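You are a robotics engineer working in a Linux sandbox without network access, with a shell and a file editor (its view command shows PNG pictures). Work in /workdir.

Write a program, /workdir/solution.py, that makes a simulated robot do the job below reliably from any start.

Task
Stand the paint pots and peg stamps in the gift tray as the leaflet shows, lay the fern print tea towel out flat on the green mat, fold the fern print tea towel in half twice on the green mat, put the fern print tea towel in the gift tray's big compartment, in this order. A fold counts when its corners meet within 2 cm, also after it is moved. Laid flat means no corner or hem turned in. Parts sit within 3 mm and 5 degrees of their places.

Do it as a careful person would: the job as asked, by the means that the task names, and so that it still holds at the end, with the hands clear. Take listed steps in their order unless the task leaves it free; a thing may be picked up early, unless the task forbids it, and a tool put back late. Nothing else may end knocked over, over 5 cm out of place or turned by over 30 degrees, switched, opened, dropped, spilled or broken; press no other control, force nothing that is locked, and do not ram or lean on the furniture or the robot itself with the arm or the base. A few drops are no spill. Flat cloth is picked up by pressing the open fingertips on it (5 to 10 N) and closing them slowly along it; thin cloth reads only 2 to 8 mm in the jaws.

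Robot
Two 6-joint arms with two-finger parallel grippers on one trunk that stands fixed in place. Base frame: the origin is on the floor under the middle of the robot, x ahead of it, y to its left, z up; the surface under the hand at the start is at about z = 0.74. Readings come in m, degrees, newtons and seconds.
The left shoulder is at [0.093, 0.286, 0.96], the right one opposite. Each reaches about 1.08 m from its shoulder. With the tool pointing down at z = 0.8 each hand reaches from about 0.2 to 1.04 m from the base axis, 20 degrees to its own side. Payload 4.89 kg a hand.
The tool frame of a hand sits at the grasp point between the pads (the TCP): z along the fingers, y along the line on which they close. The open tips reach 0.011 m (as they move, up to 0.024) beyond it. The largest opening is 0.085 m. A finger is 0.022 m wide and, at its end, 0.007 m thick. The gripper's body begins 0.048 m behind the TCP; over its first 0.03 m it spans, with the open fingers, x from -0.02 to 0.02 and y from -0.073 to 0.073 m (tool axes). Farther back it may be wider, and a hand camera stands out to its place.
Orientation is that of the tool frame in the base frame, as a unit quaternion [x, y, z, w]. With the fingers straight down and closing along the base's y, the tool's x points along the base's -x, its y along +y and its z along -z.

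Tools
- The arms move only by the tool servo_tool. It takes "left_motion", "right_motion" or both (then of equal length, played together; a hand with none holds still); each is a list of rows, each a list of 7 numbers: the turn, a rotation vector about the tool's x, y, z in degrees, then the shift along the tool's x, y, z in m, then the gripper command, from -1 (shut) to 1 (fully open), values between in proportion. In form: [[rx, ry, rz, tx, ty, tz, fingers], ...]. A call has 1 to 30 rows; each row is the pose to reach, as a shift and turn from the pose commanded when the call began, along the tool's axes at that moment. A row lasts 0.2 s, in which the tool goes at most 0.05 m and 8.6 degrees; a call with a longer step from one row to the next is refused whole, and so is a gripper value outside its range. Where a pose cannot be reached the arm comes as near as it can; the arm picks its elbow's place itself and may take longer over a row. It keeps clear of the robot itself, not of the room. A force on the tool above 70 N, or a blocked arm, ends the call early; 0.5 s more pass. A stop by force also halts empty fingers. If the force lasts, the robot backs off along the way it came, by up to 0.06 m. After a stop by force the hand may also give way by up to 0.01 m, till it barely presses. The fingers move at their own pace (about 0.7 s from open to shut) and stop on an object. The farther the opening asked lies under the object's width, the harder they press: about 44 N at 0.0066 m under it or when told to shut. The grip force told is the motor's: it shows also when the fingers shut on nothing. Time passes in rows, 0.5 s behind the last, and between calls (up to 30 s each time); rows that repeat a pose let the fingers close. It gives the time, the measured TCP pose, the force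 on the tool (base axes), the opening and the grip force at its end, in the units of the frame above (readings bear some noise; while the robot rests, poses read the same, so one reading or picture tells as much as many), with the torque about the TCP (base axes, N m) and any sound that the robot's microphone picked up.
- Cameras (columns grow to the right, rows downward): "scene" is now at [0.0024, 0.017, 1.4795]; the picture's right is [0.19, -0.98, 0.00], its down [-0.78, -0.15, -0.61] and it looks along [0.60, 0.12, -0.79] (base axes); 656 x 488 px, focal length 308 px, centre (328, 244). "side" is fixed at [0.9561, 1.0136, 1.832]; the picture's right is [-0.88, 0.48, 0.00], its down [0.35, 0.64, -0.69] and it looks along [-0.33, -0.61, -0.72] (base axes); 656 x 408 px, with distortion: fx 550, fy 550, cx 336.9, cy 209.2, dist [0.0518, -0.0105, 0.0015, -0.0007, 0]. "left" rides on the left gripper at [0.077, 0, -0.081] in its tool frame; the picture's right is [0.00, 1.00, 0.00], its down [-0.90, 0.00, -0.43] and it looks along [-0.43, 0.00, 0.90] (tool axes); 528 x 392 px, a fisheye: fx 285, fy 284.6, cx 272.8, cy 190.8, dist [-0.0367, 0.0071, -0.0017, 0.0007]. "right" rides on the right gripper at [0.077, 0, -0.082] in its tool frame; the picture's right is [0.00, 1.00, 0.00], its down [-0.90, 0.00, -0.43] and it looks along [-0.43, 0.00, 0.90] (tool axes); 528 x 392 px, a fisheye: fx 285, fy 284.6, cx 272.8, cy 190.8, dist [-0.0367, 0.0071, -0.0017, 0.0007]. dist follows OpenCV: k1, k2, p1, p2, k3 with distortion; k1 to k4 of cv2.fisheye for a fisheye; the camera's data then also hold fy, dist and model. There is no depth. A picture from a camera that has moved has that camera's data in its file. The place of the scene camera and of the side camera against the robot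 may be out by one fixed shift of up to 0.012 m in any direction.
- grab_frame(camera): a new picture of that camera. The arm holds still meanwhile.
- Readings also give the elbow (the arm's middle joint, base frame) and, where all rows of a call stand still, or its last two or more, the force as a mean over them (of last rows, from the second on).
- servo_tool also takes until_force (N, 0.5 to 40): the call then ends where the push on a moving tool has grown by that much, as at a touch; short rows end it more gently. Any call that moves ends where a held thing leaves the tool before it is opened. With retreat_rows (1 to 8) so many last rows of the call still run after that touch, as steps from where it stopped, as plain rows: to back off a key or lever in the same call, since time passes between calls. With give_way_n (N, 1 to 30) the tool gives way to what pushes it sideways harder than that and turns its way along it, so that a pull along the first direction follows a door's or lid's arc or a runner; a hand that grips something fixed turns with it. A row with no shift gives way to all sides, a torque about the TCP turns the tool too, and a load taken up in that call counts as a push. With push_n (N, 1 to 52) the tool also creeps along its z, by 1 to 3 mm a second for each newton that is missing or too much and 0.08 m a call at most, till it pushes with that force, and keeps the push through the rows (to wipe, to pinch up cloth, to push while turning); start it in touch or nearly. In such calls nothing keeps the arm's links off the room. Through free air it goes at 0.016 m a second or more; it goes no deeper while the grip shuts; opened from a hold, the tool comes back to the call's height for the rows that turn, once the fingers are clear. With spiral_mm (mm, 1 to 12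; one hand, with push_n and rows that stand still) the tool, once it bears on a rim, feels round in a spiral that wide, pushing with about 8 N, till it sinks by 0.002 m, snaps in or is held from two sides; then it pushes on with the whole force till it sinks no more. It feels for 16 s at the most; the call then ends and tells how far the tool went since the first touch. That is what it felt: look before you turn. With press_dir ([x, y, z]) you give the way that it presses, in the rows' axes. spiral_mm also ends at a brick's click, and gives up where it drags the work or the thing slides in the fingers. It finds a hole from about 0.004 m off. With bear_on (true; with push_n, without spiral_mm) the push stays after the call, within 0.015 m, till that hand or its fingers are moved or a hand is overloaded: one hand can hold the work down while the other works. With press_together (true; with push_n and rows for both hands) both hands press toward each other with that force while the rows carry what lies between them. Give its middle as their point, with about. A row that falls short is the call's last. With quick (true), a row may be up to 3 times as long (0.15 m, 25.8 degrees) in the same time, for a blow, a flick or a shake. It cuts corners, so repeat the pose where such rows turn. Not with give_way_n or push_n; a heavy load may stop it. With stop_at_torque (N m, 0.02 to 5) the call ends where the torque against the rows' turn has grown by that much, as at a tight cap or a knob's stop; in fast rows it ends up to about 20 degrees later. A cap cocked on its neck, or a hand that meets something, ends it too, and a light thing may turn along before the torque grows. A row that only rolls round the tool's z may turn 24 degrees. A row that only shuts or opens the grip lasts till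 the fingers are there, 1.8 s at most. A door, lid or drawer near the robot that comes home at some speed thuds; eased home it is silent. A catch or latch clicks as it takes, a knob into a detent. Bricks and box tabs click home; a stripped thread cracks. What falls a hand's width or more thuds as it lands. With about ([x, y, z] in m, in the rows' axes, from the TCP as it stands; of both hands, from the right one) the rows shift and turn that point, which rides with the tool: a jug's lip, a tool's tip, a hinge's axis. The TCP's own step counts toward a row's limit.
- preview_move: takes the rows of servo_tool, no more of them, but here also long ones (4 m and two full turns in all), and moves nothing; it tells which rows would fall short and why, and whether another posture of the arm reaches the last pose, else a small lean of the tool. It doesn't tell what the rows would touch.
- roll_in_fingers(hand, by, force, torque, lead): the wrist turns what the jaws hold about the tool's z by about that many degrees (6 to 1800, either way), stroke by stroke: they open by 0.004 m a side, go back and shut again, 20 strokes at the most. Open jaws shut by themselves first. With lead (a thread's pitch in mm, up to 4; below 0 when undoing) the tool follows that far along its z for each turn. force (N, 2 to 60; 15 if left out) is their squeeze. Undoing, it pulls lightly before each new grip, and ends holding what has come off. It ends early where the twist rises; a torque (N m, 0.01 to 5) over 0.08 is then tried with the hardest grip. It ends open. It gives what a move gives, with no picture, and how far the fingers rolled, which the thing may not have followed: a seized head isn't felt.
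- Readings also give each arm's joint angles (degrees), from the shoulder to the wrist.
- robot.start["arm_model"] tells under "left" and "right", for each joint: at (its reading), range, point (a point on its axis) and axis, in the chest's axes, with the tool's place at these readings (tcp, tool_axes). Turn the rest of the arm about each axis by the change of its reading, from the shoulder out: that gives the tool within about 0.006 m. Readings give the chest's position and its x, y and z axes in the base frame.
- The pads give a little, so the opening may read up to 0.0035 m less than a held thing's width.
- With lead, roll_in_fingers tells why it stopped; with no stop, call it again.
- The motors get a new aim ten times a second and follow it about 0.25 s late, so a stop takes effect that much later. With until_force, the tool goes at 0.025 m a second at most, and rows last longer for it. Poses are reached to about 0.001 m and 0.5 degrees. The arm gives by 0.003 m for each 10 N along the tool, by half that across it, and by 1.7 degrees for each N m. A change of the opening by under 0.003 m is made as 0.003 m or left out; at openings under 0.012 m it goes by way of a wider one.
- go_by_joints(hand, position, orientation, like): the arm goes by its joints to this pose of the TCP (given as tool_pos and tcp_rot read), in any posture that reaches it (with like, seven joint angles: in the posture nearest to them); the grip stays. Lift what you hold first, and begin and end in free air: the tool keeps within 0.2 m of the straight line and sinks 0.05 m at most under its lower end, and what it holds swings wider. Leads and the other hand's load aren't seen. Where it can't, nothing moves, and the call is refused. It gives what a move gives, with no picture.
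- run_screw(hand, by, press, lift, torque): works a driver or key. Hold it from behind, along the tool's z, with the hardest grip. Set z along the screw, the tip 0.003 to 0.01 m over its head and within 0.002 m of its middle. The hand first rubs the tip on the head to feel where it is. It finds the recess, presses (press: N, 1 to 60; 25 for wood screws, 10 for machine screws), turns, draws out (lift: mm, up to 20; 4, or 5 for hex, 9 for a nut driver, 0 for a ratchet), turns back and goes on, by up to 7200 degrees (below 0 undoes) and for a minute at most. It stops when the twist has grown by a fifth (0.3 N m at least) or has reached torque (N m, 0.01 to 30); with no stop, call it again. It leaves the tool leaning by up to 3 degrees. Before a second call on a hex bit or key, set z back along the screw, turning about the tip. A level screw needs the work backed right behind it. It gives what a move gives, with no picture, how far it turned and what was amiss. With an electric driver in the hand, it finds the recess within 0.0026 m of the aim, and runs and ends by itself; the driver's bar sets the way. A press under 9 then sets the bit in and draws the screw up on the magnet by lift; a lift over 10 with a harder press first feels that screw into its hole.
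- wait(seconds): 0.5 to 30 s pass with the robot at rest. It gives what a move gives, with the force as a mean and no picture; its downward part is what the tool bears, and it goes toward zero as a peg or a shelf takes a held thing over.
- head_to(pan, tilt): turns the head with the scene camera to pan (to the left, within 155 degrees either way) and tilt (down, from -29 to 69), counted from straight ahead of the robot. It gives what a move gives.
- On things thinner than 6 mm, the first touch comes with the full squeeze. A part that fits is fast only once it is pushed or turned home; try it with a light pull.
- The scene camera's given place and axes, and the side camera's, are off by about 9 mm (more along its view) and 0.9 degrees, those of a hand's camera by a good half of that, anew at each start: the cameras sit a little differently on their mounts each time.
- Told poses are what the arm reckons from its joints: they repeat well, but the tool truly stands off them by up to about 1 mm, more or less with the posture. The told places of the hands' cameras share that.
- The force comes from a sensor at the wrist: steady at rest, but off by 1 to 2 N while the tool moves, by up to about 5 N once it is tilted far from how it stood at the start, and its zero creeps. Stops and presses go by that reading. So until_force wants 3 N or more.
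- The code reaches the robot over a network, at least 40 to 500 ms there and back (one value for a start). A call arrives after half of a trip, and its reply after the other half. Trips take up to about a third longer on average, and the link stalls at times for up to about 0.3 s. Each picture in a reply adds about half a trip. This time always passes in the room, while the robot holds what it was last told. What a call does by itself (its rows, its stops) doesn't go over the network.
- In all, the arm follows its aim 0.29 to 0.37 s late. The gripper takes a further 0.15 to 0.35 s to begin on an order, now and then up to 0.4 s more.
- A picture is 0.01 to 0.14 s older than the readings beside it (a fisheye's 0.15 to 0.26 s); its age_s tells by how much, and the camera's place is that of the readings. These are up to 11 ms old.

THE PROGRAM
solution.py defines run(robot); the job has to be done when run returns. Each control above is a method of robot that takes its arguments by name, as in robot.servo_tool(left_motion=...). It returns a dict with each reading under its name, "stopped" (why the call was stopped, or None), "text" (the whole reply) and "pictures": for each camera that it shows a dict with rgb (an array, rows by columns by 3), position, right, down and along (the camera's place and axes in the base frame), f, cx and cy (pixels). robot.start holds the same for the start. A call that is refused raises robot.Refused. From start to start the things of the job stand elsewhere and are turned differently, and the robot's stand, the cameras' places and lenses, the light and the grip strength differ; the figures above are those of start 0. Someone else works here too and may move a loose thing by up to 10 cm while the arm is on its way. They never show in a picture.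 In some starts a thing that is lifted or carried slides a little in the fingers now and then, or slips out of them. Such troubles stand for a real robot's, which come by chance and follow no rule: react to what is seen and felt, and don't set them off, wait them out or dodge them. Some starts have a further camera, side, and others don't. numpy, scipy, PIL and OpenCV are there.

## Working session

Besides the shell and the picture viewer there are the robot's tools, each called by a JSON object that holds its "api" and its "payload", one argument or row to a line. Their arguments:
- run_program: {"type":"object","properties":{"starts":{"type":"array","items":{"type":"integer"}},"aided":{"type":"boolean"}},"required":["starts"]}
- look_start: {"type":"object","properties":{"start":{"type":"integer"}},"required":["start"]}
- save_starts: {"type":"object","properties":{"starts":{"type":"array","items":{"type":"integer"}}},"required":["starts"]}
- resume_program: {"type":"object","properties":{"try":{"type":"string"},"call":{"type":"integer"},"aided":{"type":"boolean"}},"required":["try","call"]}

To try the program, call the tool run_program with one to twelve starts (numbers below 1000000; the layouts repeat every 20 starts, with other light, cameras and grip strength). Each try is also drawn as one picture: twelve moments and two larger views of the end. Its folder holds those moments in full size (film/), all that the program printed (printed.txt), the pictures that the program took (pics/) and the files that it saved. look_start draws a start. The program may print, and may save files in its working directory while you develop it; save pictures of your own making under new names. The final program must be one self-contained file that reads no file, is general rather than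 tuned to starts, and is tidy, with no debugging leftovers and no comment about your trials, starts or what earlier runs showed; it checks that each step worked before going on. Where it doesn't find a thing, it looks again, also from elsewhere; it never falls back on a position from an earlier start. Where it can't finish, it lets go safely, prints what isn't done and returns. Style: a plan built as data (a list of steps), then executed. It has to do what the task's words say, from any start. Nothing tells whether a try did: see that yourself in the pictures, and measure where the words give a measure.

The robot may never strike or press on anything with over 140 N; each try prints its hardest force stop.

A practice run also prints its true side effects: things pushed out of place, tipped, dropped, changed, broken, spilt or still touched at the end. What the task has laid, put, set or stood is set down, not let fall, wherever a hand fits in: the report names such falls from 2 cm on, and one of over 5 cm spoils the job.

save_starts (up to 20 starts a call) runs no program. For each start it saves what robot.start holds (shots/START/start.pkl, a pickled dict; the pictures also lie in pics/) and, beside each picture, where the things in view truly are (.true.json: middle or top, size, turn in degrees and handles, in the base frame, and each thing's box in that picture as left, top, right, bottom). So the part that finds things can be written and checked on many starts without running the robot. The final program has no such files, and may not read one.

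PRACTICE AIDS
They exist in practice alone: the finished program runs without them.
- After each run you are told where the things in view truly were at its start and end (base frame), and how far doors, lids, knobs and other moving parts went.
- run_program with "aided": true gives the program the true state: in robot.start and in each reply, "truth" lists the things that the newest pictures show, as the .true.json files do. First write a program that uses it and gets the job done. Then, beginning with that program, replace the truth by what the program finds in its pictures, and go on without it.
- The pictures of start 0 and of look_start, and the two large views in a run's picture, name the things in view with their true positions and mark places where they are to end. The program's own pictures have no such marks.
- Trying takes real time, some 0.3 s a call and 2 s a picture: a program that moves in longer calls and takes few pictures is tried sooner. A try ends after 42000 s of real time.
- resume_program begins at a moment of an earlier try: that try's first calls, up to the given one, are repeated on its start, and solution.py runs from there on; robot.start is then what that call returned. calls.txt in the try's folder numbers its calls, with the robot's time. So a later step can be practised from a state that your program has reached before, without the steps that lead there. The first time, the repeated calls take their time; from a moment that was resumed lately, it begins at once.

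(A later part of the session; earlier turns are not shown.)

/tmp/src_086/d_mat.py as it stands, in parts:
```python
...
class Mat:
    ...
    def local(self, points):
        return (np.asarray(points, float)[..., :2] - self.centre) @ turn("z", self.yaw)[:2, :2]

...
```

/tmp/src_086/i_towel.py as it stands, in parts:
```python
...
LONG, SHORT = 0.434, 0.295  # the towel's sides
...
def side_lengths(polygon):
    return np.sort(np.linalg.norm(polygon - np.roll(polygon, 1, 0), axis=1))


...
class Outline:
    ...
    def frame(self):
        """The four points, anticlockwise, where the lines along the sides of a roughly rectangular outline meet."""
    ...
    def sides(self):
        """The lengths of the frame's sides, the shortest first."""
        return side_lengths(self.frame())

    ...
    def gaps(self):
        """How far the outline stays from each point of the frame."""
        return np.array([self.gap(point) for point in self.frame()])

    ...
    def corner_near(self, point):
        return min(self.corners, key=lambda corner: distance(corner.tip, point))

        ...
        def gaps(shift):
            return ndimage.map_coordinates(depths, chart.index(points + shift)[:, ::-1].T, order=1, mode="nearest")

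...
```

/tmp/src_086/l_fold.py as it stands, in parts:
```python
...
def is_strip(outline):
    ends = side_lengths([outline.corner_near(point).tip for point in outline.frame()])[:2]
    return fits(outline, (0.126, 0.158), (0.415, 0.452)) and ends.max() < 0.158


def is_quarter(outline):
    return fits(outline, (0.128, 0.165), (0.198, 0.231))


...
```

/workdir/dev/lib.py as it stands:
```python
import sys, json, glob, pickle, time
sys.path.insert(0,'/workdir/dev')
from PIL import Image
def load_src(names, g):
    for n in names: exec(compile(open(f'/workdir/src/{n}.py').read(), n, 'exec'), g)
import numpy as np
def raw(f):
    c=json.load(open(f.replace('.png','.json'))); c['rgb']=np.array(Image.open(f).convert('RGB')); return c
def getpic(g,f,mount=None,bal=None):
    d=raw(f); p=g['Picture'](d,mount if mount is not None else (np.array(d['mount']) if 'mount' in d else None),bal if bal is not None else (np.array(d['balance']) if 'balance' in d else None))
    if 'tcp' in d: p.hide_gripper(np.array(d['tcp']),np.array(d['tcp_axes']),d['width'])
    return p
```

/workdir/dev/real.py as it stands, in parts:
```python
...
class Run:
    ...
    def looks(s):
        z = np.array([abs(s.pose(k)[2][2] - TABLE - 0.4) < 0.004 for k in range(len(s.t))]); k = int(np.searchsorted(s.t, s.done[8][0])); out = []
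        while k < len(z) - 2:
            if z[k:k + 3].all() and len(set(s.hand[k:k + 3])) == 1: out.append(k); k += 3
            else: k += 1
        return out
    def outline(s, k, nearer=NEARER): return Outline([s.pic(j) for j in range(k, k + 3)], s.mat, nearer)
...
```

```bash
cd /workdir; cat src/h_pack.py
```

```text
# ---------------------------------------------------------------- standing the parts in the tray

BITE = 0.02  # how far the fingertips reach down a standing part
LEANS = (-50.0, 40.0)  # the tool's pitch before and after it turns a part over by a right angle
SIGHTING = 0.038  # how far beyond its hole a part is held while the hole is measured
SKIM = 0.016  # how far a carried part clears what is under it
SWEEP = (("right", (0.02, -0.4), (0.04, -0.27)), ("right", (0.04, -0.1), (0.02, 0.04)),
         ("left", (0.04, 0.12), (0.02, 0.26)), ("left", (0.04, 0.4), (0.02, 0.54)),
         ("right", (-0.1, -0.5), (0.1, -0.52)), ("right", (-0.1, -0.2), (0.12, -0.18)))


def cheapest_path(chart, cost, start, goal):
    """The cheapest way over a chart, as a smooth line of closely spaced points."""
    cells = np.arange(cost.size).reshape(cost.shape)
    pairs = [(cells[:, :-1], cells[:, 1:], 1.0), (cells[:-1], cells[1:], 1.0),
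             (cells[:-1, :-1], cells[1:, 1:], 1.414), (cells[:-1, 1:], cells[1:, :-1], 1.414)]
    first, second = (np.concatenate([pair[k].ravel() for pair in pairs]) for k in (0, 1))
    lengths = np.concatenate([np.full(pair[0].size, pair[2]) for pair in pairs])
    graph = coo_matrix((lengths * (cost.flat[first] + cost.flat[second]), (first, second)), (cost.size,) * 2)
    following = csgraph.dijkstra(graph, False, chart.lookup(cells, goal), return_predecessors=True)[1]
    path = [chart.lookup(cells, start)]
    while following[path[-1]] >= 0:
        path.append(following[path[-1]])
    points = np.r_[[start] * 6, chart.points.reshape(-1, 2)[path[1:-1]], [goal] * 6]
    return ndimage.gaussian_filter1d(points, 1.3, axis=0, mode="nearest")


class Packer:
    """Gets the parts upright, hands them from the right hand to the left by way of the mat, and seats them."""

    def __init__(self, bench):
        self.bench, self.rig = bench, bench.rig
        self.chart = self.covered = self.relay = None

    def levels(self, spot):
        """The (height, depth in a hole) that a part may rest at, at a spot; none off the table."""
        mat, tray = self.bench.mat, self.bench.tray
        ahead, aside = mat.local(spot)
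        if not -0.23 < ahead < 0.26 or abs(aside) > 0.7:
            return []
        if (np.abs(tray.local(spot)) < tray.half).all():
            on_insert = tray.local(spot)[1] > 0.03
            return [(INSERT_TOP, 0.0), (TRAY_FLOOR, INSERT_TOP - TRAY_FLOOR)] if on_insert else [(TRAY_FLOOR, 0.0)]
        return [(TABLE, 0.0)] + [(TABLE + BOARD, 0.0)] * int(aside < 0.01 - mat.half[1])

    def notice(self, pictures):
        """Notes the loose parts that the pictures show, and gives their names."""
        bench, seen = self.bench, []
        for name in PARTS:
            if name not in bench.packed:
                taken = [bench.loose[n].centre[:2] for n in seen] + [bench.tray.hole(n) for n in bench.packed]
                part = sight_part(name, pictures, lambda spot: self.levels(spot) * all(distance(spot, t) > 0.024 for t in taken),
                                  bench.loose.get(name))
                if part is not None:
                    bench.loose[name] = part
                    seen.append(name)
        return seen

    def search(self, name):
        """Looks the table over, beginning where the part was last known."""
        bench = self.bench
        last = bench.loose.pop(name, None)
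        sweep = list(SWEEP)
        if last is not None:
            sweep.sort(key=lambda view: distance(bench.mat.point(np.mean(view[1:], axis=0)), last.centre[:2]))
        for hand, *spots in sweep:
            if name in self.notice([bench.look(hand, bench.mat.point(spot)) for spot in spots]):
                return
        raise Trouble(f"the {name} isn't to be seen")

    def find_tray(self):
        bench, pictures = self.bench, []
        for spot in ((0.0, 0.42), (0.06, 0.52), (-0.08, 0.36)):
            pictures.append(bench.look("left", bench.mat.point(spot), 0.34))
            tray = sight_tray(pictures, bench.mat.point([0, 0.4]))
            if tray is not None:
                bench.tray = tray
                return
        raise Trouble("the tray isn't to be seen")

    def obstacles(self, but):
        """(middle, radius) of the other parts."""
        bench = self.bench
        circles = [(p.centre[:2], p.radius + 0.009 * p.lying) for n, p in bench.loose.items() if n != but]
        return circles + [(bench.tray.hole(n), PARTS[n][0][0]) for n in bench.packed if n != but]

    def finger_room(self, name, spot, yaw):
        """The least gap between the other parts and the fingers, opened round this part."""
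        inner = PARTS[name][0][0] + 0.009
        gaps = [0.012]
        for middle, radius in self.obstacles(name):
            along, across = np.abs((middle - spot) @ turn("z", yaw)[:2, :2])
            gaps.append(np.hypot(max(along - 0.011, 0), max(across - inner - 0.013, inner - across, 0)) - radius)
        return min(gaps)

    def approach(self, hand, name, spot, yaws, beyond=0.0):
        """The (yaw, pitch) with most room for fingers and arm at a spot, or None; far out, the fingers have to lean."""
        def merit(yaw):
            places = at(spot, TABLE + 0.03), at(spot, CRUISE), at(spot + beyond * direction(yaw), CRUISE)
            room = min(self.rig.room(hand, place, tool(yaw, pitch)) for place in places)
            return self.finger_room(name, spot, yaw) - 2e-5 * abs(yaw) - (room < 4)

        for pitch in (0.0, 12.0, 24.0):
            best = max(yaws, key=merit)
            if merit(best) > -0.5:
                return best, pitch
        return None

    def grasp(self, hand, part):
        if part.lying:
            yaws = [y for y in (wrap(heading(part.axis)), wrap(heading(-part.axis))) if abs(y) < 120]
        else:
            yaws = range(-90, 91, 10)
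        return self.approach(hand, part.name, part.centre[:2], yaws)

    def hover(self, hand, name):
        """Brings the hand over the part and measures it from there: (part, yaw, pitch), or None if it isn't as it was."""
        bench, rig = self.bench, self.rig
        for _ in range(4):
            known = bench.loose[name]
            grasp = self.grasp(hand, known)
            if grasp is None:
                raise Trouble(f"the {name} is out of reach")
            bench.travel(hand, at(known.centre, known.centre[2] + known.rise + 0.055), tool(*grasp), 2 * known.radius + 0.018)
            picture = rig.picture(hand)
            if name not in self.notice([picture]):
                self.search(name)
                return None
            part = bench.loose[name]
            if part.lying != known.lying:
                return None
            turned = abs(wrap(heading(part.axis) - grasp[0], 180)) if part.lying else 0
            if distance(part.centre, known.centre) < 0.014 and turned < 15 and (
                    self.finger_room(name, part.centre[:2], grasp[0]) > 0.002 or self.grasp(hand, part) == grasp):
                return top_end(part, picture), *grasp
        return None

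    def take(self, hand, part, place, axes):
        """Comes in along the fingers, grips the part and checks that it is held."""
        rig = self.rig
        back = np.clip((rig.aim[hand][0][2] - place[2]) / -axes[2, 2], 0.04, 0.08)
        if rig.go(hand, (place - back * axes[:, 2], axes), (place,), step=0.02, rest=1):
            raise Trouble(f"the way to the {part.name} is blocked")
        rig.grip(hand, 2 * part.radius - 0.006)
        if rig.width(hand) < 2 * part.radius - 0.0045:
            raise Trouble(f"the fingers missed the {part.name}")

    def heights(self, name):
        """Per cell of the chart, how high a carried part has to be to clear what is there."""
        bench, points = self.bench, self.chart.points
        heights = np.where(bench.mat.local(points)[..., 1] < 0.04 - bench.mat.half[1], BOARD, 0.0)
        heights[(np.abs(bench.tray.local(points)) < bench.tray.half + 0.04).all(-1)] = TRAY_RIM - TABLE
        for middle, radius in self.obstacles(name):
            heights[np.linalg.norm(points - middle, axis=-1) < radius + 0.036] = BOARD + POT[1]
        heights[ndimage.distance_transform_edt(~self.covered) * self.chart.cell < 0.03] = 0.075
        return heights

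    def carry(self, hand, part, goal, axes, foot):
        """Carries the part low round what is in the way; foot is the TCP's height with the part on the table."""
        rig, (start, start_axes) = self.rig, self.rig.aim[hand]
        heights = self.heights(part.name)
        brink = np.maximum(np.abs(self.bench.mat.local(self.chart.points)[..., 0]) - 0.13, 0)
        path = cheapest_path(self.chart, 1 + 100 * heights + 1500 * brink ** 2, start[:2], goal)
        levels = ndimage.maximum_filter1d(self.chart.lookup(heights, path), 5)
        steps = np.r_[0, np.cumsum(np.linalg.norm(np.diff(path, axis=0), axis=1))]
        levels = (levels - 1.2 * np.abs(steps[:, None] - steps)).max(1) + foot + SKIM
        picks = np.searchsorted(steps, np.linspace(0, steps[-1], 2 + int(steps[-1] / 0.025))[1:-1]).tolist() + [-1]
        poses = [(at(path[k], levels[k]), between(start_axes, axes, (n + 1) / len(picks))) for n, k in enumerate(picks)]
        self.bench.make_way(hand, goal)
        self.still_held(hand, part, rig.go(hand, (at(start, max(levels[0], start[2] + SKIM)),), *poses, rest=1))

    def still_held(self, hand, part, stopped):
        """Checks the hold after a move, and notes where to look for the part."""
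        self.bench.loose[part.name] = Part(part.name, at(self.rig.pose(hand)[0], TABLE + part.height / 2))
        if stopped or self.rig.width(hand) < 2 * part.radius - 0.003:
            raise Trouble(f"the {part.name} didn't get there")

    def lower(self, hand, z, force=4.0):
        """Lowers the hand gently till what it holds touches, at most to z; tells whether it touched."""
        return bool(self.rig.go(hand, (at(self.rig.aim[hand][0], z),), step=0.0025, until_force=force))

    def release(self, hand, part):
        rig = self.rig
        rig.grip(hand, 2 * part.radius + 0.016)
        place, axes = rig.aim[hand]
        rig.go(hand, (place - 0.05 * axes[:, 2],), step=0.025)

    def survey(self, name):
        """Maps what the towel covers, and keeps a bare spot on the mat where the hands pass parts on."""
        bench = self.bench
        chart = self.chart = Chart(bench.mat.centre, np.array([0.25, 0.75]), 0.008)
        local = bench.mat.local(chart.points)
        on_mat = (np.abs(local) < bench.mat.half - 0.01).all(-1)
        picture = bench.look("left", bench.mat.point([0.05, 0.04]), 0.34)
        seen = chart.view(picture, picture.clear.astype(np.float32), TABLE) > 0.99
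        covered = on_mat & seen & ~is_mat(chart.view(picture, smooth(picture, 1.5), TABLE))
        self.covered = closed(largest(opened(covered, 1)), 3)
        room = ndimage.distance_transform_edt(~self.covered & (seen | ~on_mat)) * chart.cell
        for middle, radius in self.obstacles(name):
            room = np.minimum(room, np.linalg.norm(chart.points - middle, axis=-1) - radius)
        if self.relay is not None and chart.lookup(room, self.relay) > 0.07:
            return
        merit = np.minimum(room, 0.11) - 0.15 * np.linalg.norm(local - [-0.08, 0.12], axis=-1)
        merit[(np.abs(local) > bench.mat.half - [0.08, 0.11]).any(-1)] = -1
        for index in np.argsort(-merit.ravel())[:1000:5]:
            self.relay = chart.points.reshape(-1, 2)[index]
            if all(self.rig.room(h, at(self.relay, CRUISE), tool()) > 12 for h in HANDS):
                return
        raise Trouble("there is no free spot on the mat")

    def righting_yaw(self):
        """The way a part has to lie at the relay spot for the left hand to turn it over."""
        def merit(yaw):
            poses = [(at(self.relay, z), tool(yaw, pitch)) for pitch in LEANS for z in (TABLE + 0.03, TABLE + 0.1)]
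            return min([22] + [self.rig.room("left", place - 0.06 * axes[:, 2], axes) for place, axes in poses]) - 0.1 * yaw

        return max((0, 15, 30, 45, 60), key=merit)

    def pick_up(self, hand, part, yaw, pitch=0.0):
        """Takes a part from above; gives the TCP's height with the part's underside on the table."""
        foot = TABLE + tip_reach(2 * part.radius) + (0.0115 if part.lying else part.height - BITE)
        yaw += wrap(heading(part.axis) - yaw, 180) * part.lying
        self.take(hand, part, at(part.centre, foot + part.centre[2] - part.rise - TABLE), tool(yaw, pitch))
        return foot

    def put_by(self, hand, part, axes, foot):
        """Sets the held part down on the relay spot."""
        self.carry(hand, part, self.relay, axes, foot)
        self.lower(hand, TABLE + 0.027)
        self.release(hand, part)
        axis = at(direction(yaw_of(axes)), 0.0) if part.lying else UP
        self.bench.loose[part.name] = Part(part.name, at(self.relay, TABLE + part.rise), axis)

    def pass_on(self, hand, part, yaw, pitch):
        """Moves a part to the relay spot; a lying one is laid ready to be turned over."""
        foot = self.pick_up(hand, part, yaw, pitch)
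        self.put_by(hand, part, tool(self.righting_yaw() if part.lying else yaw, pitch), foot)

    def turn_over(self, part):
        """Takes a part aslant and turns it by a right angle: a lying one upright, an upturned one on its side."""
        rig, yaw = self.rig, self.righting_yaw()
        yaw += wrap(heading(part.axis) - yaw, 180) * part.lying
        first, last = (tool(yaw, pitch) for pitch in LEANS[::-1 if part.axis[:2] @ direction(yaw) < -0.5 else 1])
        turning = last @ first.T
        toward_hand = -unit(at(first[:, 2], 0.0))
        offset = 0.011 * toward_hand + 0.008 * UP if part.lying else 0.008 * toward_hand + 0.011 * UP
        after = Part(part.name, at(part.centre, TABLE), turning @ part.axis)
        place = after.centre + after.rise * UP + turning @ offset
        rig.go("left", (part.centre + offset - 0.075 * first[:, 2] + 0.02 * UP, first))
        self.take("left", part, part.centre + offset, first)
        stopped = rig.go("left", (part.centre + offset + 0.022 * UP,), (place + 0.016 * UP, last), rest=1)
        self.still_held("left", part, stopped)
        self.lower("left", place[2] - 0.006)
        self.release("left", part)
        rig.rise("left", TABLE + 0.11)
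        self.bench.loose[part.name] = after.shifted([0, 0, after.rise, 0])

    def has_slid(self, part, foot, picture):
        """Whether the picture shows the held part well below where it was gripped."""
        votes, middle = colour_votes(picture, part.name), self.rig.pose("left")[0] - (foot - TABLE - part.rise) * UP
        return max(np.arange(0, 0.02, 0.003), key=lambda z: cover(Part(part.name, middle - z * UP), picture, votes)[0]) > 0.01

    def sight_hole(self, part, axes, foot):
        """Carries the part to just beside its hole and measures the hole from there; None if either isn't as it was."""
        bench, name = self.bench, part.name
        for _ in range(3):
            self.carry("left", part, bench.tray.hole(name) + SIGHTING * direction(yaw_of(axes)), axes, foot)
            picture = self.rig.picture("left")
            tray, shares = fit_tray(bench.tray, picture, [n for n in HOLES if n not in bench.packed])
            if self.has_slid(part, foot, picture) or shares.get(name, 0) < 0.3 or np.median(list(shares.values())) < 0.2:
                break
            moved, bench.tray = distance(tray.hole(name), bench.tray.hole(name)), tray
            if moved < 0.008:
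                return tray.hole(name)
        return None

    def feel_in(self, part, hole, seat):
        """Lowers the part into its hole and tells whether it went home; on the rim, the torque shows the way on."""
        rig, lever, height = self.rig, (TRAY_FLOOR - seat) * UP, seat + 0.02
        for _ in range(6):
            stopped = rig.go("left", (at(hole, rig.aim["left"][0][2]),)) or rig.poise("left", at(hole, height + 0.006))
            self.still_held("left", part, stopped)
            idle = rig.torque("left", lever)
            self.lower("left", seat - 0.005)
            height = rig.pose("left")[0][2]
            if height > seat + 0.007:
                rig.go("left", (None,), rest=2, push_n=6)
                hole = hole + 0.0012 * unit(np.cross(rig.torque("left", lever) - idle, UP))[:2]
                if rig.pose("left")[0][2] < height - 0.002:
                    self.lower("left", seat - 0.005)
            if rig.pose("left")[0][2] < seat + 0.007:
                return True
            rig.rise("left", height + 0.006)
        return False

    def insert(self, part, yaw):
        """Takes a standing part with the left hand and seats it in its hole; tells whether it sits there."""
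        bench, rig, name = self.bench, self.rig, part.name
        seating = self.approach("left", name, bench.tray.hole(name), [yaw, *range(-90, 91, 15)], SIGHTING)
        if seating is None:
            raise Trouble(f"the {name}'s hole is out of reach")
        foot = self.pick_up("left", part, yaw, seating[1])
        hole = self.sight_hole(part, tool(*seating), foot)
        if hole is None or not self.feel_in(part, hole, foot + TRAY_FLOOR - TABLE):
            self.put_by("left", part, tool(yaw, seating[1]), foot + 0.008)
            self.find_tray()
            return False
        self.release("left", part)
        bench.loose[name] = self.seated(name)
        rig.go("left", (at(hole + 0.015 * direction(seating[0]), TRAY_FLOOR + part.height + 0.06),), rest=1)
        return self.is_seated(name, rig.picture("left"))

    def seated(self, name):
        return Part(name, at(self.bench.tray.hole(name), TRAY_FLOOR + PARTS[name][0][1] / 2), UP, INSERT_TOP - TRAY_FLOOR)

    def is_seated(self, name, picture):
        part, share = fit_edges(self.seated(name), [picture])
        score, area = cover(part, picture, colour_votes(picture, name))
        return share > 0.45 and score > 0.1 * area and distance(part.centre, self.seated(name).centre) < 0.003

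    def advance(self, name):
        """Does the next thing that the part needs; tells whether it is in its hole now."""
        bench = self.bench
        if name not in bench.loose:
            self.search(name)
        known = bench.loose[name]
        hand = "left" if bench.mat.local(known.centre)[1] > -0.1 and self.grasp("left", known) else "right"
        sight = self.hover(hand, name)
        if sight is None:
            return False
        part, yaw, pitch = sight
        upright = part.axis[2] > 0.5
        if upright and part.sunk and distance(part.centre[:2], bench.tray.hole(name)) < 0.004:
            return True
        if hand == "left" and upright and not pitch and (np.abs(bench.tray.local(part.centre)) > bench.tray.half).any():
            return self.insert(part, yaw)
        askew = part.lying and abs(wrap(heading(part.axis) - self.righting_yaw(), 180)) > 15
        if hand == "left" and distance(part.centre[:2], self.relay) < 0.03 and not askew:
            self.turn_over(part)
        else:
            self.pass_on(hand, part, yaw, pitch)
        return False

    def pack(self, name):
        """Stands one part in its hole."""
        bench = self.bench
        if bench.tray is None:
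            self.find_tray()
        self.survey(name)
        for _ in range(16):
            try:
                if self.advance(name):
                    bench.packed.append(name)
                    del bench.loose[name]
                    return
            except Trouble as trouble:
                print(f"{trouble}; looking again")
                bench.let_go()
                self.survey(name)
                self.search(name)
        raise Trouble(f"the {name} isn't in its hole")

    def find_packed(self):
        """Finds the tray anew by the parts that stand in it, and gives their places."""
        bench = self.bench

        def levels(spot):
            return [(TRAY_FLOOR, INSERT_TOP - TRAY_FLOOR)] * (distance(spot, insert) < 0.22)

        def misfit(pose):
            return np.concatenate([Tray(pose[:2], np.degrees(pose[2])).hole(name) - spot for name, spot in spots.items()])

        insert = bench.tray.point([0, 0.095])
        for height, aside in ((0.18, 0.0), (0.26, -0.05), (0.26, 0.05)):
            picture = bench.look("left", insert + [0, aside], height)
            parts = [sight_part(name, [picture], levels, self.seated(name)) for name in bench.packed]
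            spots = {part.name: part.centre[:2] for part in parts if part is not None and not part.lying}
            if len(spots) > 3:
                pose = least_squares(misfit, [*bench.tray.centre, np.radians(bench.tray.yaw)], loss="soft_l1", f_scale=0.001).x
                if np.median(np.abs(misfit(pose))) < 0.002:
                    bench.tray = Tray(pose[:2], np.degrees(pose[2]))
                    return spots
        raise Trouble("the parts in the tray aren't to be seen")

    def review(self):
        """Makes sure that all parts sit in their holes, and sets right those that don't."""
        bench = self.bench
        spots = self.find_packed()
        for name in list(bench.packed):
            hole = bench.tray.hole(name)
            if (name not in spots or distance(spots[name], hole) > 0.003) and not self.is_seated(name, bench.look("left", hole, 0.13)):
                bench.packed.remove(name)
                bench.loose[name] = self.seated(name)
        for name in HOLES:
            if name not in bench.packed:
                self.pack(name)
```

```bash
cd /workdir; cat dev/real.py; cat dev/t_mock.py; cat build.sh final.sh; cat exp/r16.py exp/e2.py; cat src/z_dev.py; ls runs | tail -30
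```

```text
"""Offline access to the pictures of a run of the real program."""
import sys, json, glob, re, os, pickle, types; sys.path.insert(0, '/workdir/dev')
from lib import *
g = {}; exec(''.join(open(f).read() for f in sorted(glob.glob('/workdir/src/[a-x]_*.py'))), g); globals().update(g)
start = pickle.load(open('/workdir/shots/0/start.pkl', 'rb'))
np.set_printoptions(precision=0, suppress=True, linewidth=200)
class Run:
    def __init__(s, d):
        s.d = d; s.files = sorted((f for f in glob.glob(d + '/pics/*.png') if not os.path.basename(f).startswith('000')), key=lambda f: int(os.path.basename(f).split('_')[0]))
        G = [l.split() for l in open(d + '/calls.txt') if 'grab_frame' in l]; s.call = [int(l[0]) for l in G]; s.t = np.array([float(l[1]) for l in G]); assert len(G) == len(s.files), (len(G), len(s.files))
        s.hand = [f.split('_')[-1][:-4] for f in s.files]; s.mount = {h: np.zeros(6) for h in HANDS}; s.bal = {h: np.ones(3) for h in HANDS}
        s.done = [(int(m.group(1)), m.group(2)) for m in re.finditer(r'Done at (\d+) s: (.*)\.', open(d + '/printed.txt').read())]
        c = '/tmp/cal_' + os.path.basename(d) + '.pkl'
        if not os.path.exists(c):
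            views = {h: [s.pic(k) for k in range(len(s.t)) if s.t[k] < s.done[0][0] + 1 and s.hand[k] == h] for h in HANDS}
            mat = sight_mat(views['left'][:-3] + views['right'][:-3])
            for h in HANDS:
                s.bal[h] = white_balance(views[h], mat)
                for p in views[h]: p.balance = s.bal[h]
            mat, mount, _ = calibrate(views, mat); tray = sight_tray(views['left'], mat.point([0, 0.4])); pickle.dump((mat.__dict__, mount, s.bal, (tray.centre, tray.yaw)), open(c, 'wb'))
        m, s.mount, s.bal, t = pickle.load(open(c, 'rb')); s.mat = Mat.__new__(Mat); s.mat.__dict__.update(m); s.tray = Tray(*t)
    def pose(s, k):
        j = json.load(open(s.files[k][:-3] + 'json')); C = np.array([j['right'], j['down'], j['along']]).T
        axes = Rotation.from_matrix(C @ np.array([[0, 1, 0], [-.903, 0, -.43], [-.43, 0, .903]])).as_matrix(); return np.array(j['position']) - axes @ CAMERA, axes, np.array(j['position'])
    def pic(s, k, width=WIDE):
        p = Picture(raw(s.files[k]), s.mount[s.hand[k]], s.bal[s.hand[k]]); p.hide_gripper(*s.pose(k)[:2], width); return p
    def looks(s):
        z = np.array([abs(s.pose(k)[2][2] - TABLE - 0.4) < 0.004 for k in range(len(s.t))]); k = int(np.searchsorted(s.t, s.done[8][0])); out = []
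        while k < len(z) - 2:
            if z[k:k + 3].all() and len(set(s.hand[k:k + 3])) == 1: out.append(k); k += 3
            else: k += 1
        return out
    def outline(s, k, nearer=NEARER): return Outline([s.pic(j) for j in range(k, k + 3)], s.mat, nearer)
    def top(s, k, centre, half, cell=0.001, z=TABLE + 0.003, text=''):
        ch = Chart(centre, np.array(half), cell); p = s.pic(k); im = np.ascontiguousarray(np.clip(ch.view(p, p.rgb.astype(np.float32), z), 0, 255).astype(np.uint8).transpose(1, 0, 2)[::-1, ::-1])
        cv2.putText(im, f'{s.t[k]:.0f}s c{s.call[k]} {text}', (2, 11), 0, 0.4, (255, 255, 0)); return im
    def setup(s):
        b = Bench(types.SimpleNamespace(start=start)); b.mat, b.tray = s.mat, s.tray; c = Cloth(b); return b, c, Spreader(c), Folder(c)
def sheet(ims, cols, f='/workdir/dev/m.png'):
    h, w = max(i.shape[0] for i in ims), max(i.shape[1] for i in ims); W = np.zeros((h * -(-len(ims) // cols), w * cols, 3), np.uint8)
    for n, i in enumerate(ims): W[h * (n // cols):h * (n // cols) + i.shape[0], w * (n % cols):w * (n % cols) + i.shape[1]] = i
    Image.fromarray(W).save(f)
import sys, json, pickle, glob; sys.path.insert(0, 'dev')
from lib import *
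from scipy.spatial.transform import Rotation as R
start = pickle.load(open('shots/5/start.pkl', 'rb'))
class Mock:
    class Refused(Exception): pass
    def __init__(s): s.start = start; s.r = {k: v for k, v in start.items() if k != 'pictures'}; s.calls = []
    def servo_tool(s, **k):
        s.calls.append(k); s.r = dict(s.r, stopped=None)
        for h in ('left', 'right'):
            if h + '_motion' in k:
                rows = np.array(k[h + '_motion']); assert len(rows) <= 30 and np.linalg.norm(np.diff(np.r_[[np.zeros(3)], rows[:, 3:6]], axis=0), axis=1).max() <= 0.0501
                row = rows[-1]; F = R.from_quat(s.r[h + '_tcp_rot'])
                s.r[h + '_tool_pos'] = np.array(s.r[h + '_tool_pos']) + F.apply(row[3:6]); s.r[h + '_tcp_rot'] = (F * R.from_rotvec(row[:3], degrees=True)).as_quat(); s.r[h + '_grip_width'] = max(0.004, (row[6] + 1) * 0.0425)
        return s.r
res = []
for src in ('/tmp/src_080', 'src'):
    g = {}; exec(''.join(open(f).read() for f in sorted(glob.glob(src + '/[a-x]_*.py'))), g)
    d = 'runs/085_start105'; j = json.load(open(d + '/o16.json')); m = Mock(); b = g['Bench'](m); c = g['Cloth'](b); b.mat = g['Mat'](*j['mat'], 0.74)
    pics = [getpic(g, f'{d}/{p}.png') for p in j['pics']]; o = g['Outline'](pics, b.mat); c.outline = o
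    c.look = lambda *a: o; o.shift = lambda *a: np.zeros(2); b.rig.picture = lambda h: None; b.tray = g['Tray']([0.66, 0.48], -80)
    c.look_at_tray = lambda: (np.zeros((3, 2)), None)
    f = g['Folder'](c); b.stand_back(); f.turn_round(); n = len(m.calls)
    try: f.stow()
    except g['Trouble'] as e: print('trouble', e)
    print(src, n, len(m.calls)); res.append(m.calls)
for a, b in zip(*res):
    assert a.keys() == b.keys(), (a.keys(), b.keys())
    for k in a:
        if np.shape(a[k]) != np.shape(b[k]) or np.abs(np.array(a[k]) - b[k]).max() > 1e-6: print('DIFF', k, np.shape(a[k]), np.shape(b[k]))
print('compared')
#!/bin/bash
# usage: build.sh exp/file.py  (dev build)
cd /workdir; cat src/[a-x]_*.py src/z_dev.py src/z_dev2.py $1 > solution.py; python -m py_compile solution.py && python dev/names.py solution.py && python dev/unbound.py solution.py && wc -l solution.py
#!/bin/bash
cd /workdir; cat src/[a-x]_*.py > solution.py; python -m py_compile solution.py && python dev/names.py solution.py && python dev/unbound.py solution.py && wc -l solution.py
def legs(rig, what, hands, cam=None):
    snap(rig, cam or hands[0]); C = np.array(TRUTH['fern print tea towel']['own_corners']); txt = ''
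    tips = {h: rig.pose(h)[0] + tip_reach(rig.width(h)) * rig.pose(h)[1][:, 2] for h in hands}
    bar = unit(tips['left'] - tips['right']) if len(hands) > 1 else rig.pose(hands[0])[1][:, 0]
    d = (C - np.mean(list(tips.values()), 0)) * 1000; out = d @ bar; leg = np.linalg.norm(d - np.outer(out, bar), axis=1)
    log(f"s{_state['s']:02d}", what, [round(rig.width(h) * 1000, 1) for h in hands], ' '.join(f"{'abcd'[k]}{leg[k]:.0f}/{out[k]:.0f}" for k in range(4)))
def true_tray(rig):
    snap(rig, 'scene'); t = TRUTH['gift tray']; return Tray(t['centre'][:2], t['yaw'])
def in_tray(tray):
    C = np.array(TRUTH['fern print tea towel']['own_corners']); m = np.array(TRUTH['fern print tea towel']['centre'])
    return f"mid {(tray.local(m) - COMPARTMENT) * 1000} z {np.round(C[:, 2] * 1000 - 745).astype(int).tolist()} top {TRUTH['fern print tea towel']['top_z']}"
def watch(rig):
    cams = ['scene'] + (['side'] if 'side' in rig.robot.start.get('pictures', {}) else [])
    try: rig.robot.grab_frame(camera='side'); cams = ['side']
    except Exception: cams = ['scene']
    return cams
def folds(bench, cloth, first, last=4, cams=None):
    f = Folder(cloth); bench.tray = true_tray(bench.rig); cloth.look(NEARER if first else 0); log('START', fold_truth(), corner_text())
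    spy_swings(*(cams or watch(bench.rig)))
    _clasp = Cloth.clasp
    def clasp(self, *a, **k):
        try: _clasp(self, *a, **k)
        finally:
            for h in HANDS: self.rig.picture(h)
            log('CLASP', [self.rig.width(h) for h in HANDS], [nearest_corner(self.rig, h) for h in HANDS], corner_text())
    Cloth.clasp = clasp
    for step in (f.first, f.second, f.turn_round, f.stow)[first:last]:
        try: step()
        except Trouble as e:
            print(e); log('TROUBLE', e)
            if cloth.held: return
        o = cloth.outline; log('FOLD', fold_truth(), o.sides() * 1000, o.gaps() * 1000, corner_text()); print(step.__name__, fold_truth())
trace(Spreader, 'hang', 'lay_by_diagonal', 'lay_by_hem', 'lay_flat')
_state['cap'] = 850
def corner_state(o):
    t = TRUTH['fern print tea towel']; C = np.array(t['own_corners']); F = o.frame(); mid = F.mean(0); txt = ''
    for k, c in zip('abcd', C):
        f = F[np.linalg.norm(F - c[:2], axis=1).argmin()]
        txt += f" {k}[{'F' if f[0] > mid[0] else 'N'}{'L' if f[1] > mid[1] else 'R'}] in{(c[:2] - f) @ unit(mid - f) * 1000:.0f} z{c[2] * 1000 - 740:.0f}"
    return txt + f" sides {np.round(np.linalg.norm(C - np.roll(C, -1, 0), axis=1) * 1000).astype(int).tolist()} open {t['lies_open']} mid {np.round(mid * 1000)} | {o.sides() * 1000} {o.gaps() * 1000}"
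_look = Cloth.look
def _spy_look(self, *a):
    o = _look(self, *a)
    if o.area > 0.9 * LONG * SHORT and TRUTH: log('   STATE', corner_state(o))
    return o
Cloth.look = _spy_look
trace(Cloth, 'iron')
def run_(robot):
    bench = Bench(robot); cloth = Cloth(bench); sp = Spreader(cloth); bench.get_bearings()
    sp.spread(); print('flat', _state['t'], sp.lays)
    _state['cap'] = 1200; folds(bench, cloth, 0, cams=['scene'])
    log('END', in_tray(bench.tray), fold_truth())
    if not cloth.held:
        C = np.array(TRUTH['fern print tea towel']['own_corners']).mean(0)[:2]; way = Folder(cloth).way_in()[0]
        bench.look('left', C, 0.13); bench.look('left', C - 0.12 * way, 0.13)
run = guarded(lambda robot: run_(Spy(robot)))
# ======== development hooks
import json as _json, time as _time, pickle as _pickle
np.set_printoptions(precision=1, suppress=True, linewidth=200)
_log = open('log.txt', 'w')
TRUTH = {}
_state = dict(n=0, calls=0, t0=_time.time())
def log(*a):
    print(f"[{_state.get('t', 0):6.1f} c{_state['calls']}]", *a, file=_log, flush=True)
class Spy:
    def __init__(self, robot):
        self._r = robot; self.start = robot.start; self.Refused = robot.Refused; self.note(robot.start)
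    def note(self, rep):
        tr = rep.get('truth') or []
        for t in (tr['things'] if isinstance(tr, dict) else tr): TRUTH[t['name']] = t
        if 't' in rep: _state['t'] = rep['t']
    def __getattr__(self, name):
        f = getattr(self._r, name)
        def call(**k):
            if _state.get('t', 0) > _state.get('cap', 1400): raise RuntimeError('CAPPED')
            rep = f(**k); _state['calls'] += 1; self.note(rep); self.last = rep
            if rep.get('stopped') or 'spiral_mm' in k or 'ound' in rep.get('text', ''):
                hands = [h for h in HANDS if h + '_motion' in k]
                log('   stop:', str(rep.get('stopped')).split('; the commanded')[0].replace('the force on the tool changed by as much as was asked', 'touch')[:300], [l for l in rep['text'].split('\n') if 'ound' in l or 'spiral' in l or 'felt' in l][:2] if not rep.get('stopped') else '',
                    *[(np.round(rep[h + '_tool_pos'], 4).tolist(), rep[h + '_wrist_force'], rep[h + '_grip_width']) for h in hands])
            return rep
        return call
_picture = Rig.picture
def _spy_picture(self, hand):
    p = _picture(self, hand); d = self.robot.last['pictures'][hand]
    _state['n'] += 1; name = f"p{_state['n']:03d}_{hand}"; p.name = name
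    cv2.imwrite(name + '.png', p.rgb[..., ::-1])
    j = {k: (v.tolist() if hasattr(v, 'tolist') else v) for k, v in d.items() if k != 'rgb'}
    j.update(tcp=self.pose(hand)[0].tolist(), tcp_axes=self.pose(hand)[1].tolist(), width=self.width(hand), mount=self.mount[hand].tolist(), balance=self.balance[hand].tolist(), truth=TRUTH)
    _json.dump(j, open(name + '.json', 'w')); log('   pic', name)
    return p
Rig.picture = _spy_picture
def true_of(name):
    for n, t in TRUTH.items():
        if n.split()[0] == name.split()[0] and n.split()[-1] == name.split()[-1]: return t
def show(v):
    if isinstance(v, Part):
        t = true_of(v.name); e = f" err {(v.centre - t['centre']) * 1000} tilt {t['tilt']}" if t else ''
        return f"<{v.name} {'L%d' % heading(v.axis) if v.lying else 'S' if v.axis[2] > 0 else 'UPSIDE'} {np.round(v.centre * 1000)}{e}>"
    if isinstance(v, Picture): return getattr(v, 'name', 'pic')
    if isinstance(v, np.ndarray): return str(v * 1000) if v.ndim == 1 and v.size < 7 else f'arr{v.shape}'
    if isinstance(v, (list, tuple)): return '(' + ', '.join(show(x) for x in v[:8]) + ')'
    if isinstance(v, float): return f'{v:.4g}'
    return str(v)[:100] if isinstance(v, (str, int, bool, np.bool_, type(None), dict)) else type(v).__name__
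def trace(cls, *names):
    for n in names:
        def wrapper(self, *a, _f=getattr(cls, n), _n=n, **k):
            log(_n, show(a))
            try: r = _f(self, *a, **k)
            except Trouble as e: log(_n, 'TROUBLE', e); raise
            if r is not None: log('  ', _n, '->', show(r))
            return r
        setattr(cls, n, wrapper)
079_start95
080_start95
081_start93
082_start93
083_start93
084_start93
085_start100
085_start101
085_start102
085_start105
085_start106
085_start108
085_start111
085_start112
085_start113
085_start114
085_start117
085_start119
086_start120
086_start121
086_start123
086_start124
086_start127
086_start129
086_start130
086_start132
086_start133
086_start135
086_start136
086_start138
```

```bash
cd /workdir; cat > dev/t_q.py <<'E'
from real import *
from multiprocessing import Pool
def one(d):
    r = Run(d); out = []
    t_flat = [t for t, w in r.done if 'flat' in w]
    if not t_flat: return d + ' none'
    for k in r.looks():
        if r.t[k] < t_flat[0]: continue
        try: o = r.outline(k)
        except Exception as e: continue
        if o.area > 0.6 * LONG * SHORT: continue
        F = o.frame(); L = r.mat.local(F) - r.mat.local(F.mean(0)); G = o.gaps()
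        names = [('F' if l[0] > 0 else 'N') + ('L' if l[1] > 0 else 'R') for l in L]
        if o.sides()[1] > 0.18: continue
        pickle.dump((o.__dict__ | dict(chart=None, corners=None), r.mat.__dict__), open(f'/tmp/o_{d[-3:]}_{r.t[k]:.0f}.pkl', 'wb'))
        out.append(f"{d[-3:]} t{r.t[k]:.0f} sides {o.sides() * 1000} " + ' '.join(f'{n}{g * 1000:.1f}' for n, g in sorted(zip(names, G))) + f" ends {side_lengths([o.corner_near(p).tip for p in F])[:2] * 1000} hmax {np.percentile(o.heights, 98) * 1000:.0f} strip {is_strip(o)} q {is_quarter(o)}")
    return '\n'.join(out)
if __name__ == '__main__':
    print('\n'.join(Pool(4).map(one, [d for d in sorted(glob.glob('runs/086_*')) if '124' not in d])))
E
nproc; time python dev/t_q.py
```

```text
2
120 t806 sides [135. 152. 426. 445.] FL6.0 FR2.3 NL0.3 NR9.2 ends [138. 150.] hmax 16 strip True q False
120 t857 sides [149. 150. 217. 219.] FL5.9 FR1.5 NL7.1 NR3.1 ends [152. 155.] hmax 22 strip False q True
120 t894 sides [139. 156. 212. 218.] FL5.4 FR4.9 NL3.1 NR6.2 ends [121. 153.] hmax 31 strip False q True
121 t866 sides [147. 149. 427. 430.] FL4.1 FR2.7 NL6.0 NR2.5 ends [147. 149.] hmax 15 strip True q False
121 t909 sides [153. 155. 220. 223.] FL6.0 FR3.1 NL5.2 NR4.0 ends [152. 153.] hmax 14 strip False q True
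121 t946 sides [146. 159. 213. 217.] FL3.5 FR8.7 NL5.0 NR3.3 ends [150. 156.] hmax 24 strip False q True
123 t1243 sides [143. 148. 432. 441.] FL6.1 FR1.5 NL2.3 NR4.3 ends [146. 158.] hmax 14 strip False q False
123 t1253 sides [143. 148. 432. 440.] FL6.3 FR1.0 NL2.6 NR3.4 ends [146. 157.] hmax 13 strip True q False
123 t1260 sides [142. 147. 363. 366.] FL5.3 FR1.8 NL3.4 NR2.9 ends [146. 152.] hmax 12 strip False q False
123 t1295 sides [104. 134. 369. 370.] FL7.5 FR38.9 NL18.5 NR24.4 ends [52. 75.] hmax 54 strip False q False
123 t1566 sides [ 67.  90. 440. 531.] FL15.6 FR26.7 NL20.8 NL62.8 ends [ 0. 39.] hmax 60 strip False q False
123 t1747 sides [166. 170. 416. 417.] FL1.4 FR49.2 NL71.2 NR42.0 ends [59. 80.] hmax 60 strip False q False
123 t2130 sides [135. 153. 421. 443.] FL4.1 FR6.4 NL8.5 NR3.4 ends [137. 150.] hmax 15 strip True q False
123 t2184 sides [146. 154. 218. 225.] FL7.2 FR5.2 NL2.1 NR5.7 ends [148. 153.] hmax 17 strip False q True
123 t2224 sides [143. 155. 210. 223.] FL4.9 FR5.0 NL2.3 NR4.3 ends [153. 155.] hmax 17 strip False q True
127 t1100 sides [136. 140. 433. 439.] FL3.8 FR3.2 NL1.9 NR4.6 ends [140. 144.] hmax 17 strip True q False
127 t1157 sides [138. 140. 219. 222.] FL2.0 FR3.8 NL5.3 NR4.2 ends [138. 140.] hmax 14 strip False q True
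127 t1198 sides [137. 139. 216. 220.] FL4.5 FR3.6 NL2.9 NR7.0 ends [138. 139.] hmax 18 strip False q True
129 t846 sides [149. 150. 434. 441.] FL4.3 FR3.6 NL1.0 NR0.6 ends [146. 151.] hmax 11 strip True q False
129 t903 sides [153. 154. 221. 221.] FL2.6 FR3.2 NL5.4 NR3.5 ends [153. 155.] hmax 15 strip False q True
129 t945 sides [152. 154. 219. 221.] FL3.1 FR4.5 NL3.2 NR6.1 ends [151. 156.] hmax 15 strip False q True
130 t885 sides [147. 149. 433. 441.] FL3.1 FR1.2 NL3.9 NR1.4 ends [148. 151.] hmax 13 strip True q False
130 t937 sides [151. 155. 217. 225.] FL6.9 FR2.1 NL3.9 NR3.2 ends [152. 153.] hmax 11 strip False q True
130 t976 sides [148. 152. 216. 217.] FL4.0 FR2.1 NL2.5 NR7.4 ends [144. 154.] hmax 17 strip False q True
132 t1091 sides [148. 152. 436. 438.] FL5.6 FR1.7 NL2.8 NR0.7 ends [151. 152.] hmax 10 strip True q False
132 t1142 sides [153. 154. 219. 221.] FL3.3 FR3.0 NL6.0 NR4.6 ends [153. 154.] hmax 14 strip False q True
132 t1185 sides [153. 154. 217. 217.] FL4.1 FR4.3 NL2.7 NR5.2 ends [154. 154.] hmax 15 strip False q True
133 t756 sides [149. 152. 425. 437.] FL4.4 FR1.2 NL2.1 NR1.9 ends [150. 151.] hmax 12 strip True q False
133 t809 sides [152. 152. 219. 222.] FL3.4 FR2.9 NL4.6 NR3.9 ends [152. 152.] hmax 10 strip False q True
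133 t851 sides [150. 152. 198. 209.] FL3.8 FR4.2 NL3.5 NR6.9 ends [149. 152.] hmax 12 strip False q False
133 t862 sides [150. 152. 198. 208.] FL3.9 FR3.5 NL4.8 NR6.2 ends [150. 153.] hmax 12 strip False q False
133 t870 sides [132. 135. 157. 166.] FL9.3 FR8.9 NL4.3 NR1.9 ends [132. 137.] hmax 11 strip False q False
133 t882 sides [132. 135. 157. 166.] FL9.5 FR8.8 NL4.1 NR1.7 ends [132. 137.] hmax 11 strip False q False
133 t910 sides [132. 132. 158. 162.] FL4.7 FR10.1 NL4.6 NR2.2 ends [134. 138.] hmax 8 strip False q False
133 t922 sides [133. 133. 156. 161.] FL4.4 FR9.6 NL3.7 NR0.5 ends [139. 152.] hmax 10 strip False q False
133 t1021 sides [107. 136. 150. 176.] FL22.7 FR12.7 NL10.8 NR16.0 ends [112. 119.] hmax 28 strip False q False
135 t1582 sides [147. 149. 433. 433.] FL6.3 FR3.0 NL5.6 NR3.9 ends [145. 149.] hmax 10 strip True q False
135 t1638 sides [149. 151. 215. 227.] FL13.3 FR5.8 NL2.9 NR4.0 ends [140. 153.] hmax 22 strip False q True
135 t1679 sides [141. 155. 217. 217.] FL5.2 FR3.4 NL10.1 NR11.3 ends [113. 152.] hmax 27 strip False q True
136 t950 sides [151. 151. 430. 433.] FL2.4 FR0.8 NL5.4 NR1.3 ends [150. 152.] hmax 13 strip True q False
136 t1004 sides [151. 153. 219. 222.] FL1.9 FR3.2 NL4.0 NR4.1 ends [154. 154.] hmax 11 strip False q True
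136 t1042 sides [150. 153. 212. 216.] FL4.2 FR3.2 NL2.6 NR3.1 ends [152. 154.] hmax 11 strip False q True
138 t1048 sides [147. 152. 433. 438.] FL6.1 FR1.3 NL3.3 NR2.4 ends [147. 151.] hmax 10 strip True q False
138 t1106 sides [152. 154. 218. 220.] FL2.4 FR1.4 NL5.8 NR2.9 ends [152. 154.] hmax 13 strip False q True
138 t1147 sides [151. 154. 215. 218.] FL3.7 FR5.1 NL3.9 NR4.2 ends [151. 153.] hmax 13 strip False q True
real	0m28.215s
user	0m39.877s
sys	0m4.879s
```

```bash
cd /workdir; for d in runs/085_* runs/07[5-9]_*; do echo $d $(grep -h -E "FOLD|END" $d/log.txt 2>/dev/null | sed -E 's/\[ *[0-9.]+ c[0-9]+\] //' | cut -c1-150 | tr '\n' '|' ); done | cut -c1-700 | head -50
```

```text
runs/085_start100 FOLD ab 431 cd 429 bc 4 da 15 ac 433 bd 427 [147.9 149.4 429.5 438.2] [3.6 1.8 6.9 0.2] a(322,63,1) b(753,59,1) c(755,56,1) d(326,55,-11) True|FOLD ab 8 cd 17 bc 4 da 12 ac 7 bd 18 [151.6 152.1 219. 219. ] [4.3 2.8 3.9 4.1] a(681,56,7) b(676,59,1) c(678,56,1) d(678,50,17) True|
runs/085_start101 FOLD ab 430 cd 436 bc 25 da 5 ac 440 bd 426 [136.6 148.5 431.8 436.3] [ 3.2 0.4 4.6 10.9] a(960,120,3) b(530,115,19) c(520,112,-4) d(956,119,1) True|FOLD ab 3 cd 13 bc 12 da 3 ac 12 bd 5 [148.3 152.1 217.3 221.3] [3.7 4.1 3.8 3. ] a(812,123,2) b(810,125,3) c(812,121,14) d(811,120,1) True|
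runs/085_start102 FOLD ab 434 cd 436 bc 7 da 2 ac 437 bd 433 [134.4 136.7 437.7 443.6] [3.4 6. 4.6 4.4] a(908,95,2) b(474,100,4) c(471,94,1) d(907,94,1) True|FOLD ab 12 cd 12 bc 5 da 2 ac 14 bd 11 [137.6 138.9 219.8 222.3] [5.1 4.6 3. 3.3] a(786,97,2) b(798,94,1) c(798,90,4) d(787,95,1) True|
runs/085_start105 FOLD ab 434 cd 434 bc 8 da 6 ac 433 bd 435 [147.5 151.6 433.5 438.3] [0.4 3.2 5.8 0.5] a(856,56,1) b(422,55,5) c(423,62,8) d(857,61,4) True|FOLD ab 11 cd 6 bc 10 da 4 ac 8 bd 11 [150.4 153.2 220. 221.6] [4.5 1.8 2. 5. ] a(778,56,1) b(778,53,12) c(783,60,6) d(778,60,3) True|
runs/085_start106 FOLD ab 432 cd 432 bc 19 da 12 ac 435 bd 429 [147. 147.7 433.1 443.1] [1.6 1.8 5.8 0.8] a(960,125,5) b(528,127,-4) c(525,136,12) d(957,137,4) True|FOLD ab 11 cd 11 bc 13 da 13 ac 17 bd 10 [151.3 153.1 219.8 224.3] [3.9 7.8 2.8 5.3] a(815,124,1) b(818,131,9) c(822,140,1) d(812,136,3) True|
runs/085_start108 FOLD ab 437 cd 432 bc 11 da 9 ac 434 bd 435 [146.1 148. 426.9 430. ] [1.7 3.2 3.2 1.8] a(957,129,1) b(520,130,-2) c(523,136,7) d(955,137,4) True|FOLD ab 13 cd 12 bc 10 da 8 ac 18 bd 9 [150.6 156.2 217.3 221.1] [2.8 5.5 8.4 3.6] a(820,129,1) b(810,134,7) c(808,142,1) d(818,136,3) True|
runs/085_start111 FOLD ab 435 cd 437 bc 7 da 5 ac 434 bd 438 [143.5 149. 434.2 443.1] [0.7 2.6 4.9 1.3] a(909,93,1) b(474,92,0) c(475,98,4) d(912,97,3) True|FOLD ab 9 cd 9 bc 5 da 5 ac 11 bd 8 [151.5 153.9 219. 221.2] [4.2 2.8 2.3 4.3] a(788,94,1) b(795,94,7) c(797,99,6) d(789,98,3) True|
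runs/085_start112 FOLD ab 427 cd 435 bc 19 da 7 ac 435 bd 427 [146.9 148.6 433.9 439.4] [1.1 0.6 6.7 0.9] a(860,55,1) b(433,46,4) c(425,63,8) d(860,62,2) True|FOLD ab 12 cd 9 bc 21 da 8 ac 13 bd 17 [150.8 153.3 217.8 218. ] [5.3 2.9 1.5 4.8] a(775,48,1) b(768,41,8) c(782,56,9) d(775,56,3) True|
runs/085_start113
runs/085_start114 FOLD ab 428 cd 431 bc 8 da 12 ac 431 bd 428 [147.3 149.4 425.9 444.1] [1.4 1.6 2. 1.7] a(956,127,5) b(528,132,-9) c(525,138,-5) d(956,139,7) True|FOLD ab 7 cd 6 bc 9 da 11 ac 9 bd 9 [150.5 153.9 218.7 223.5] [4.8 4.7 3.9 5.5] a(813,129,3) b(810,132,8) c(817,137,5) d(812,140,4) True|
runs/085_start117 FOLD ab 435 cd 432 bc 11 da 7 ac 433 bd 434 [136.9 153. 434. 438.7] [2.1 1.3 9.8 2. ] a(907,88,1) b(472,93,0) c(474,101,7) d(906,95,1) True|FOLD ab 12 cd 7 bc 12 da 7 ac 7 bd 17 [150. 151.9 216.6 220.5] [2.9 4.4 4.6 6.1] a(794,84,1) b(794,77,11) c(794,88,7) d(793,91,1) True|
runs/085_start119 FOLD ab 436 cd 434 bc 7 da 9 ac 437 bd 433 [147.7 148.1 434.7 439.3] [0.2 1.3 3.7 3.1] a(910,90,1) b(474,91,0) c(473,98,1) d(907,97,5) True|FOLD ab 9 cd 3 bc 10 da 6 ac 6 bd 9 [152.7 154.6 219. 219.5] [4.6 2.6 3.7 6.4] a(790,82,1) b(787,79,9) c(794,85,5) d(791,86,5) True|
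runs/075_start95 FOLD ab 2 cd 10 bc 3 da 6 ac 5 bd 8 [141.5 153. 210.8 213.5] [ 7.9 10.2 0.3 11.7] a(641,624,6) b(642,625,7) c(644,626,9) d(639,618,6)|END mid [ 2.8 -3.1] z [1, 2, 4, 1] top 0.774 ab 2 cd 10 bc 3 da 6 ac 5 bd 8|
runs/076_start90 FOLD ab 39 cd 6 bc 20 da 30 ac 27 bd 22 [150.1 150.3 210.8 215.1] [8.5 1.4 4. 3.3] a(796,595,7) b(768,611,29) c(776,613,11) d(772,613,7)|END mid [15. -7.4] z [2, 24, 6, 2] top 0.77 ab 39 cd 6 bc 20 da 30 ac 27 bd 22|
runs/077_start90
runs/078_start90 FOLD ab 13 cd 4 bc 10 da 9 ac 9 bd 11 [150. 151. 210.7 214.8] [8.8 1.7 4. 3.2] a(773,601,6) b(768,605,17) c(768,608,7) d(765,606,6)|END mid [ 3.6 -7.4] z [1, 12, 2, 1] top 0.765 ab 13 cd 4 bc 10 da 9 ac 9 bd 11|
runs/079_start95
```

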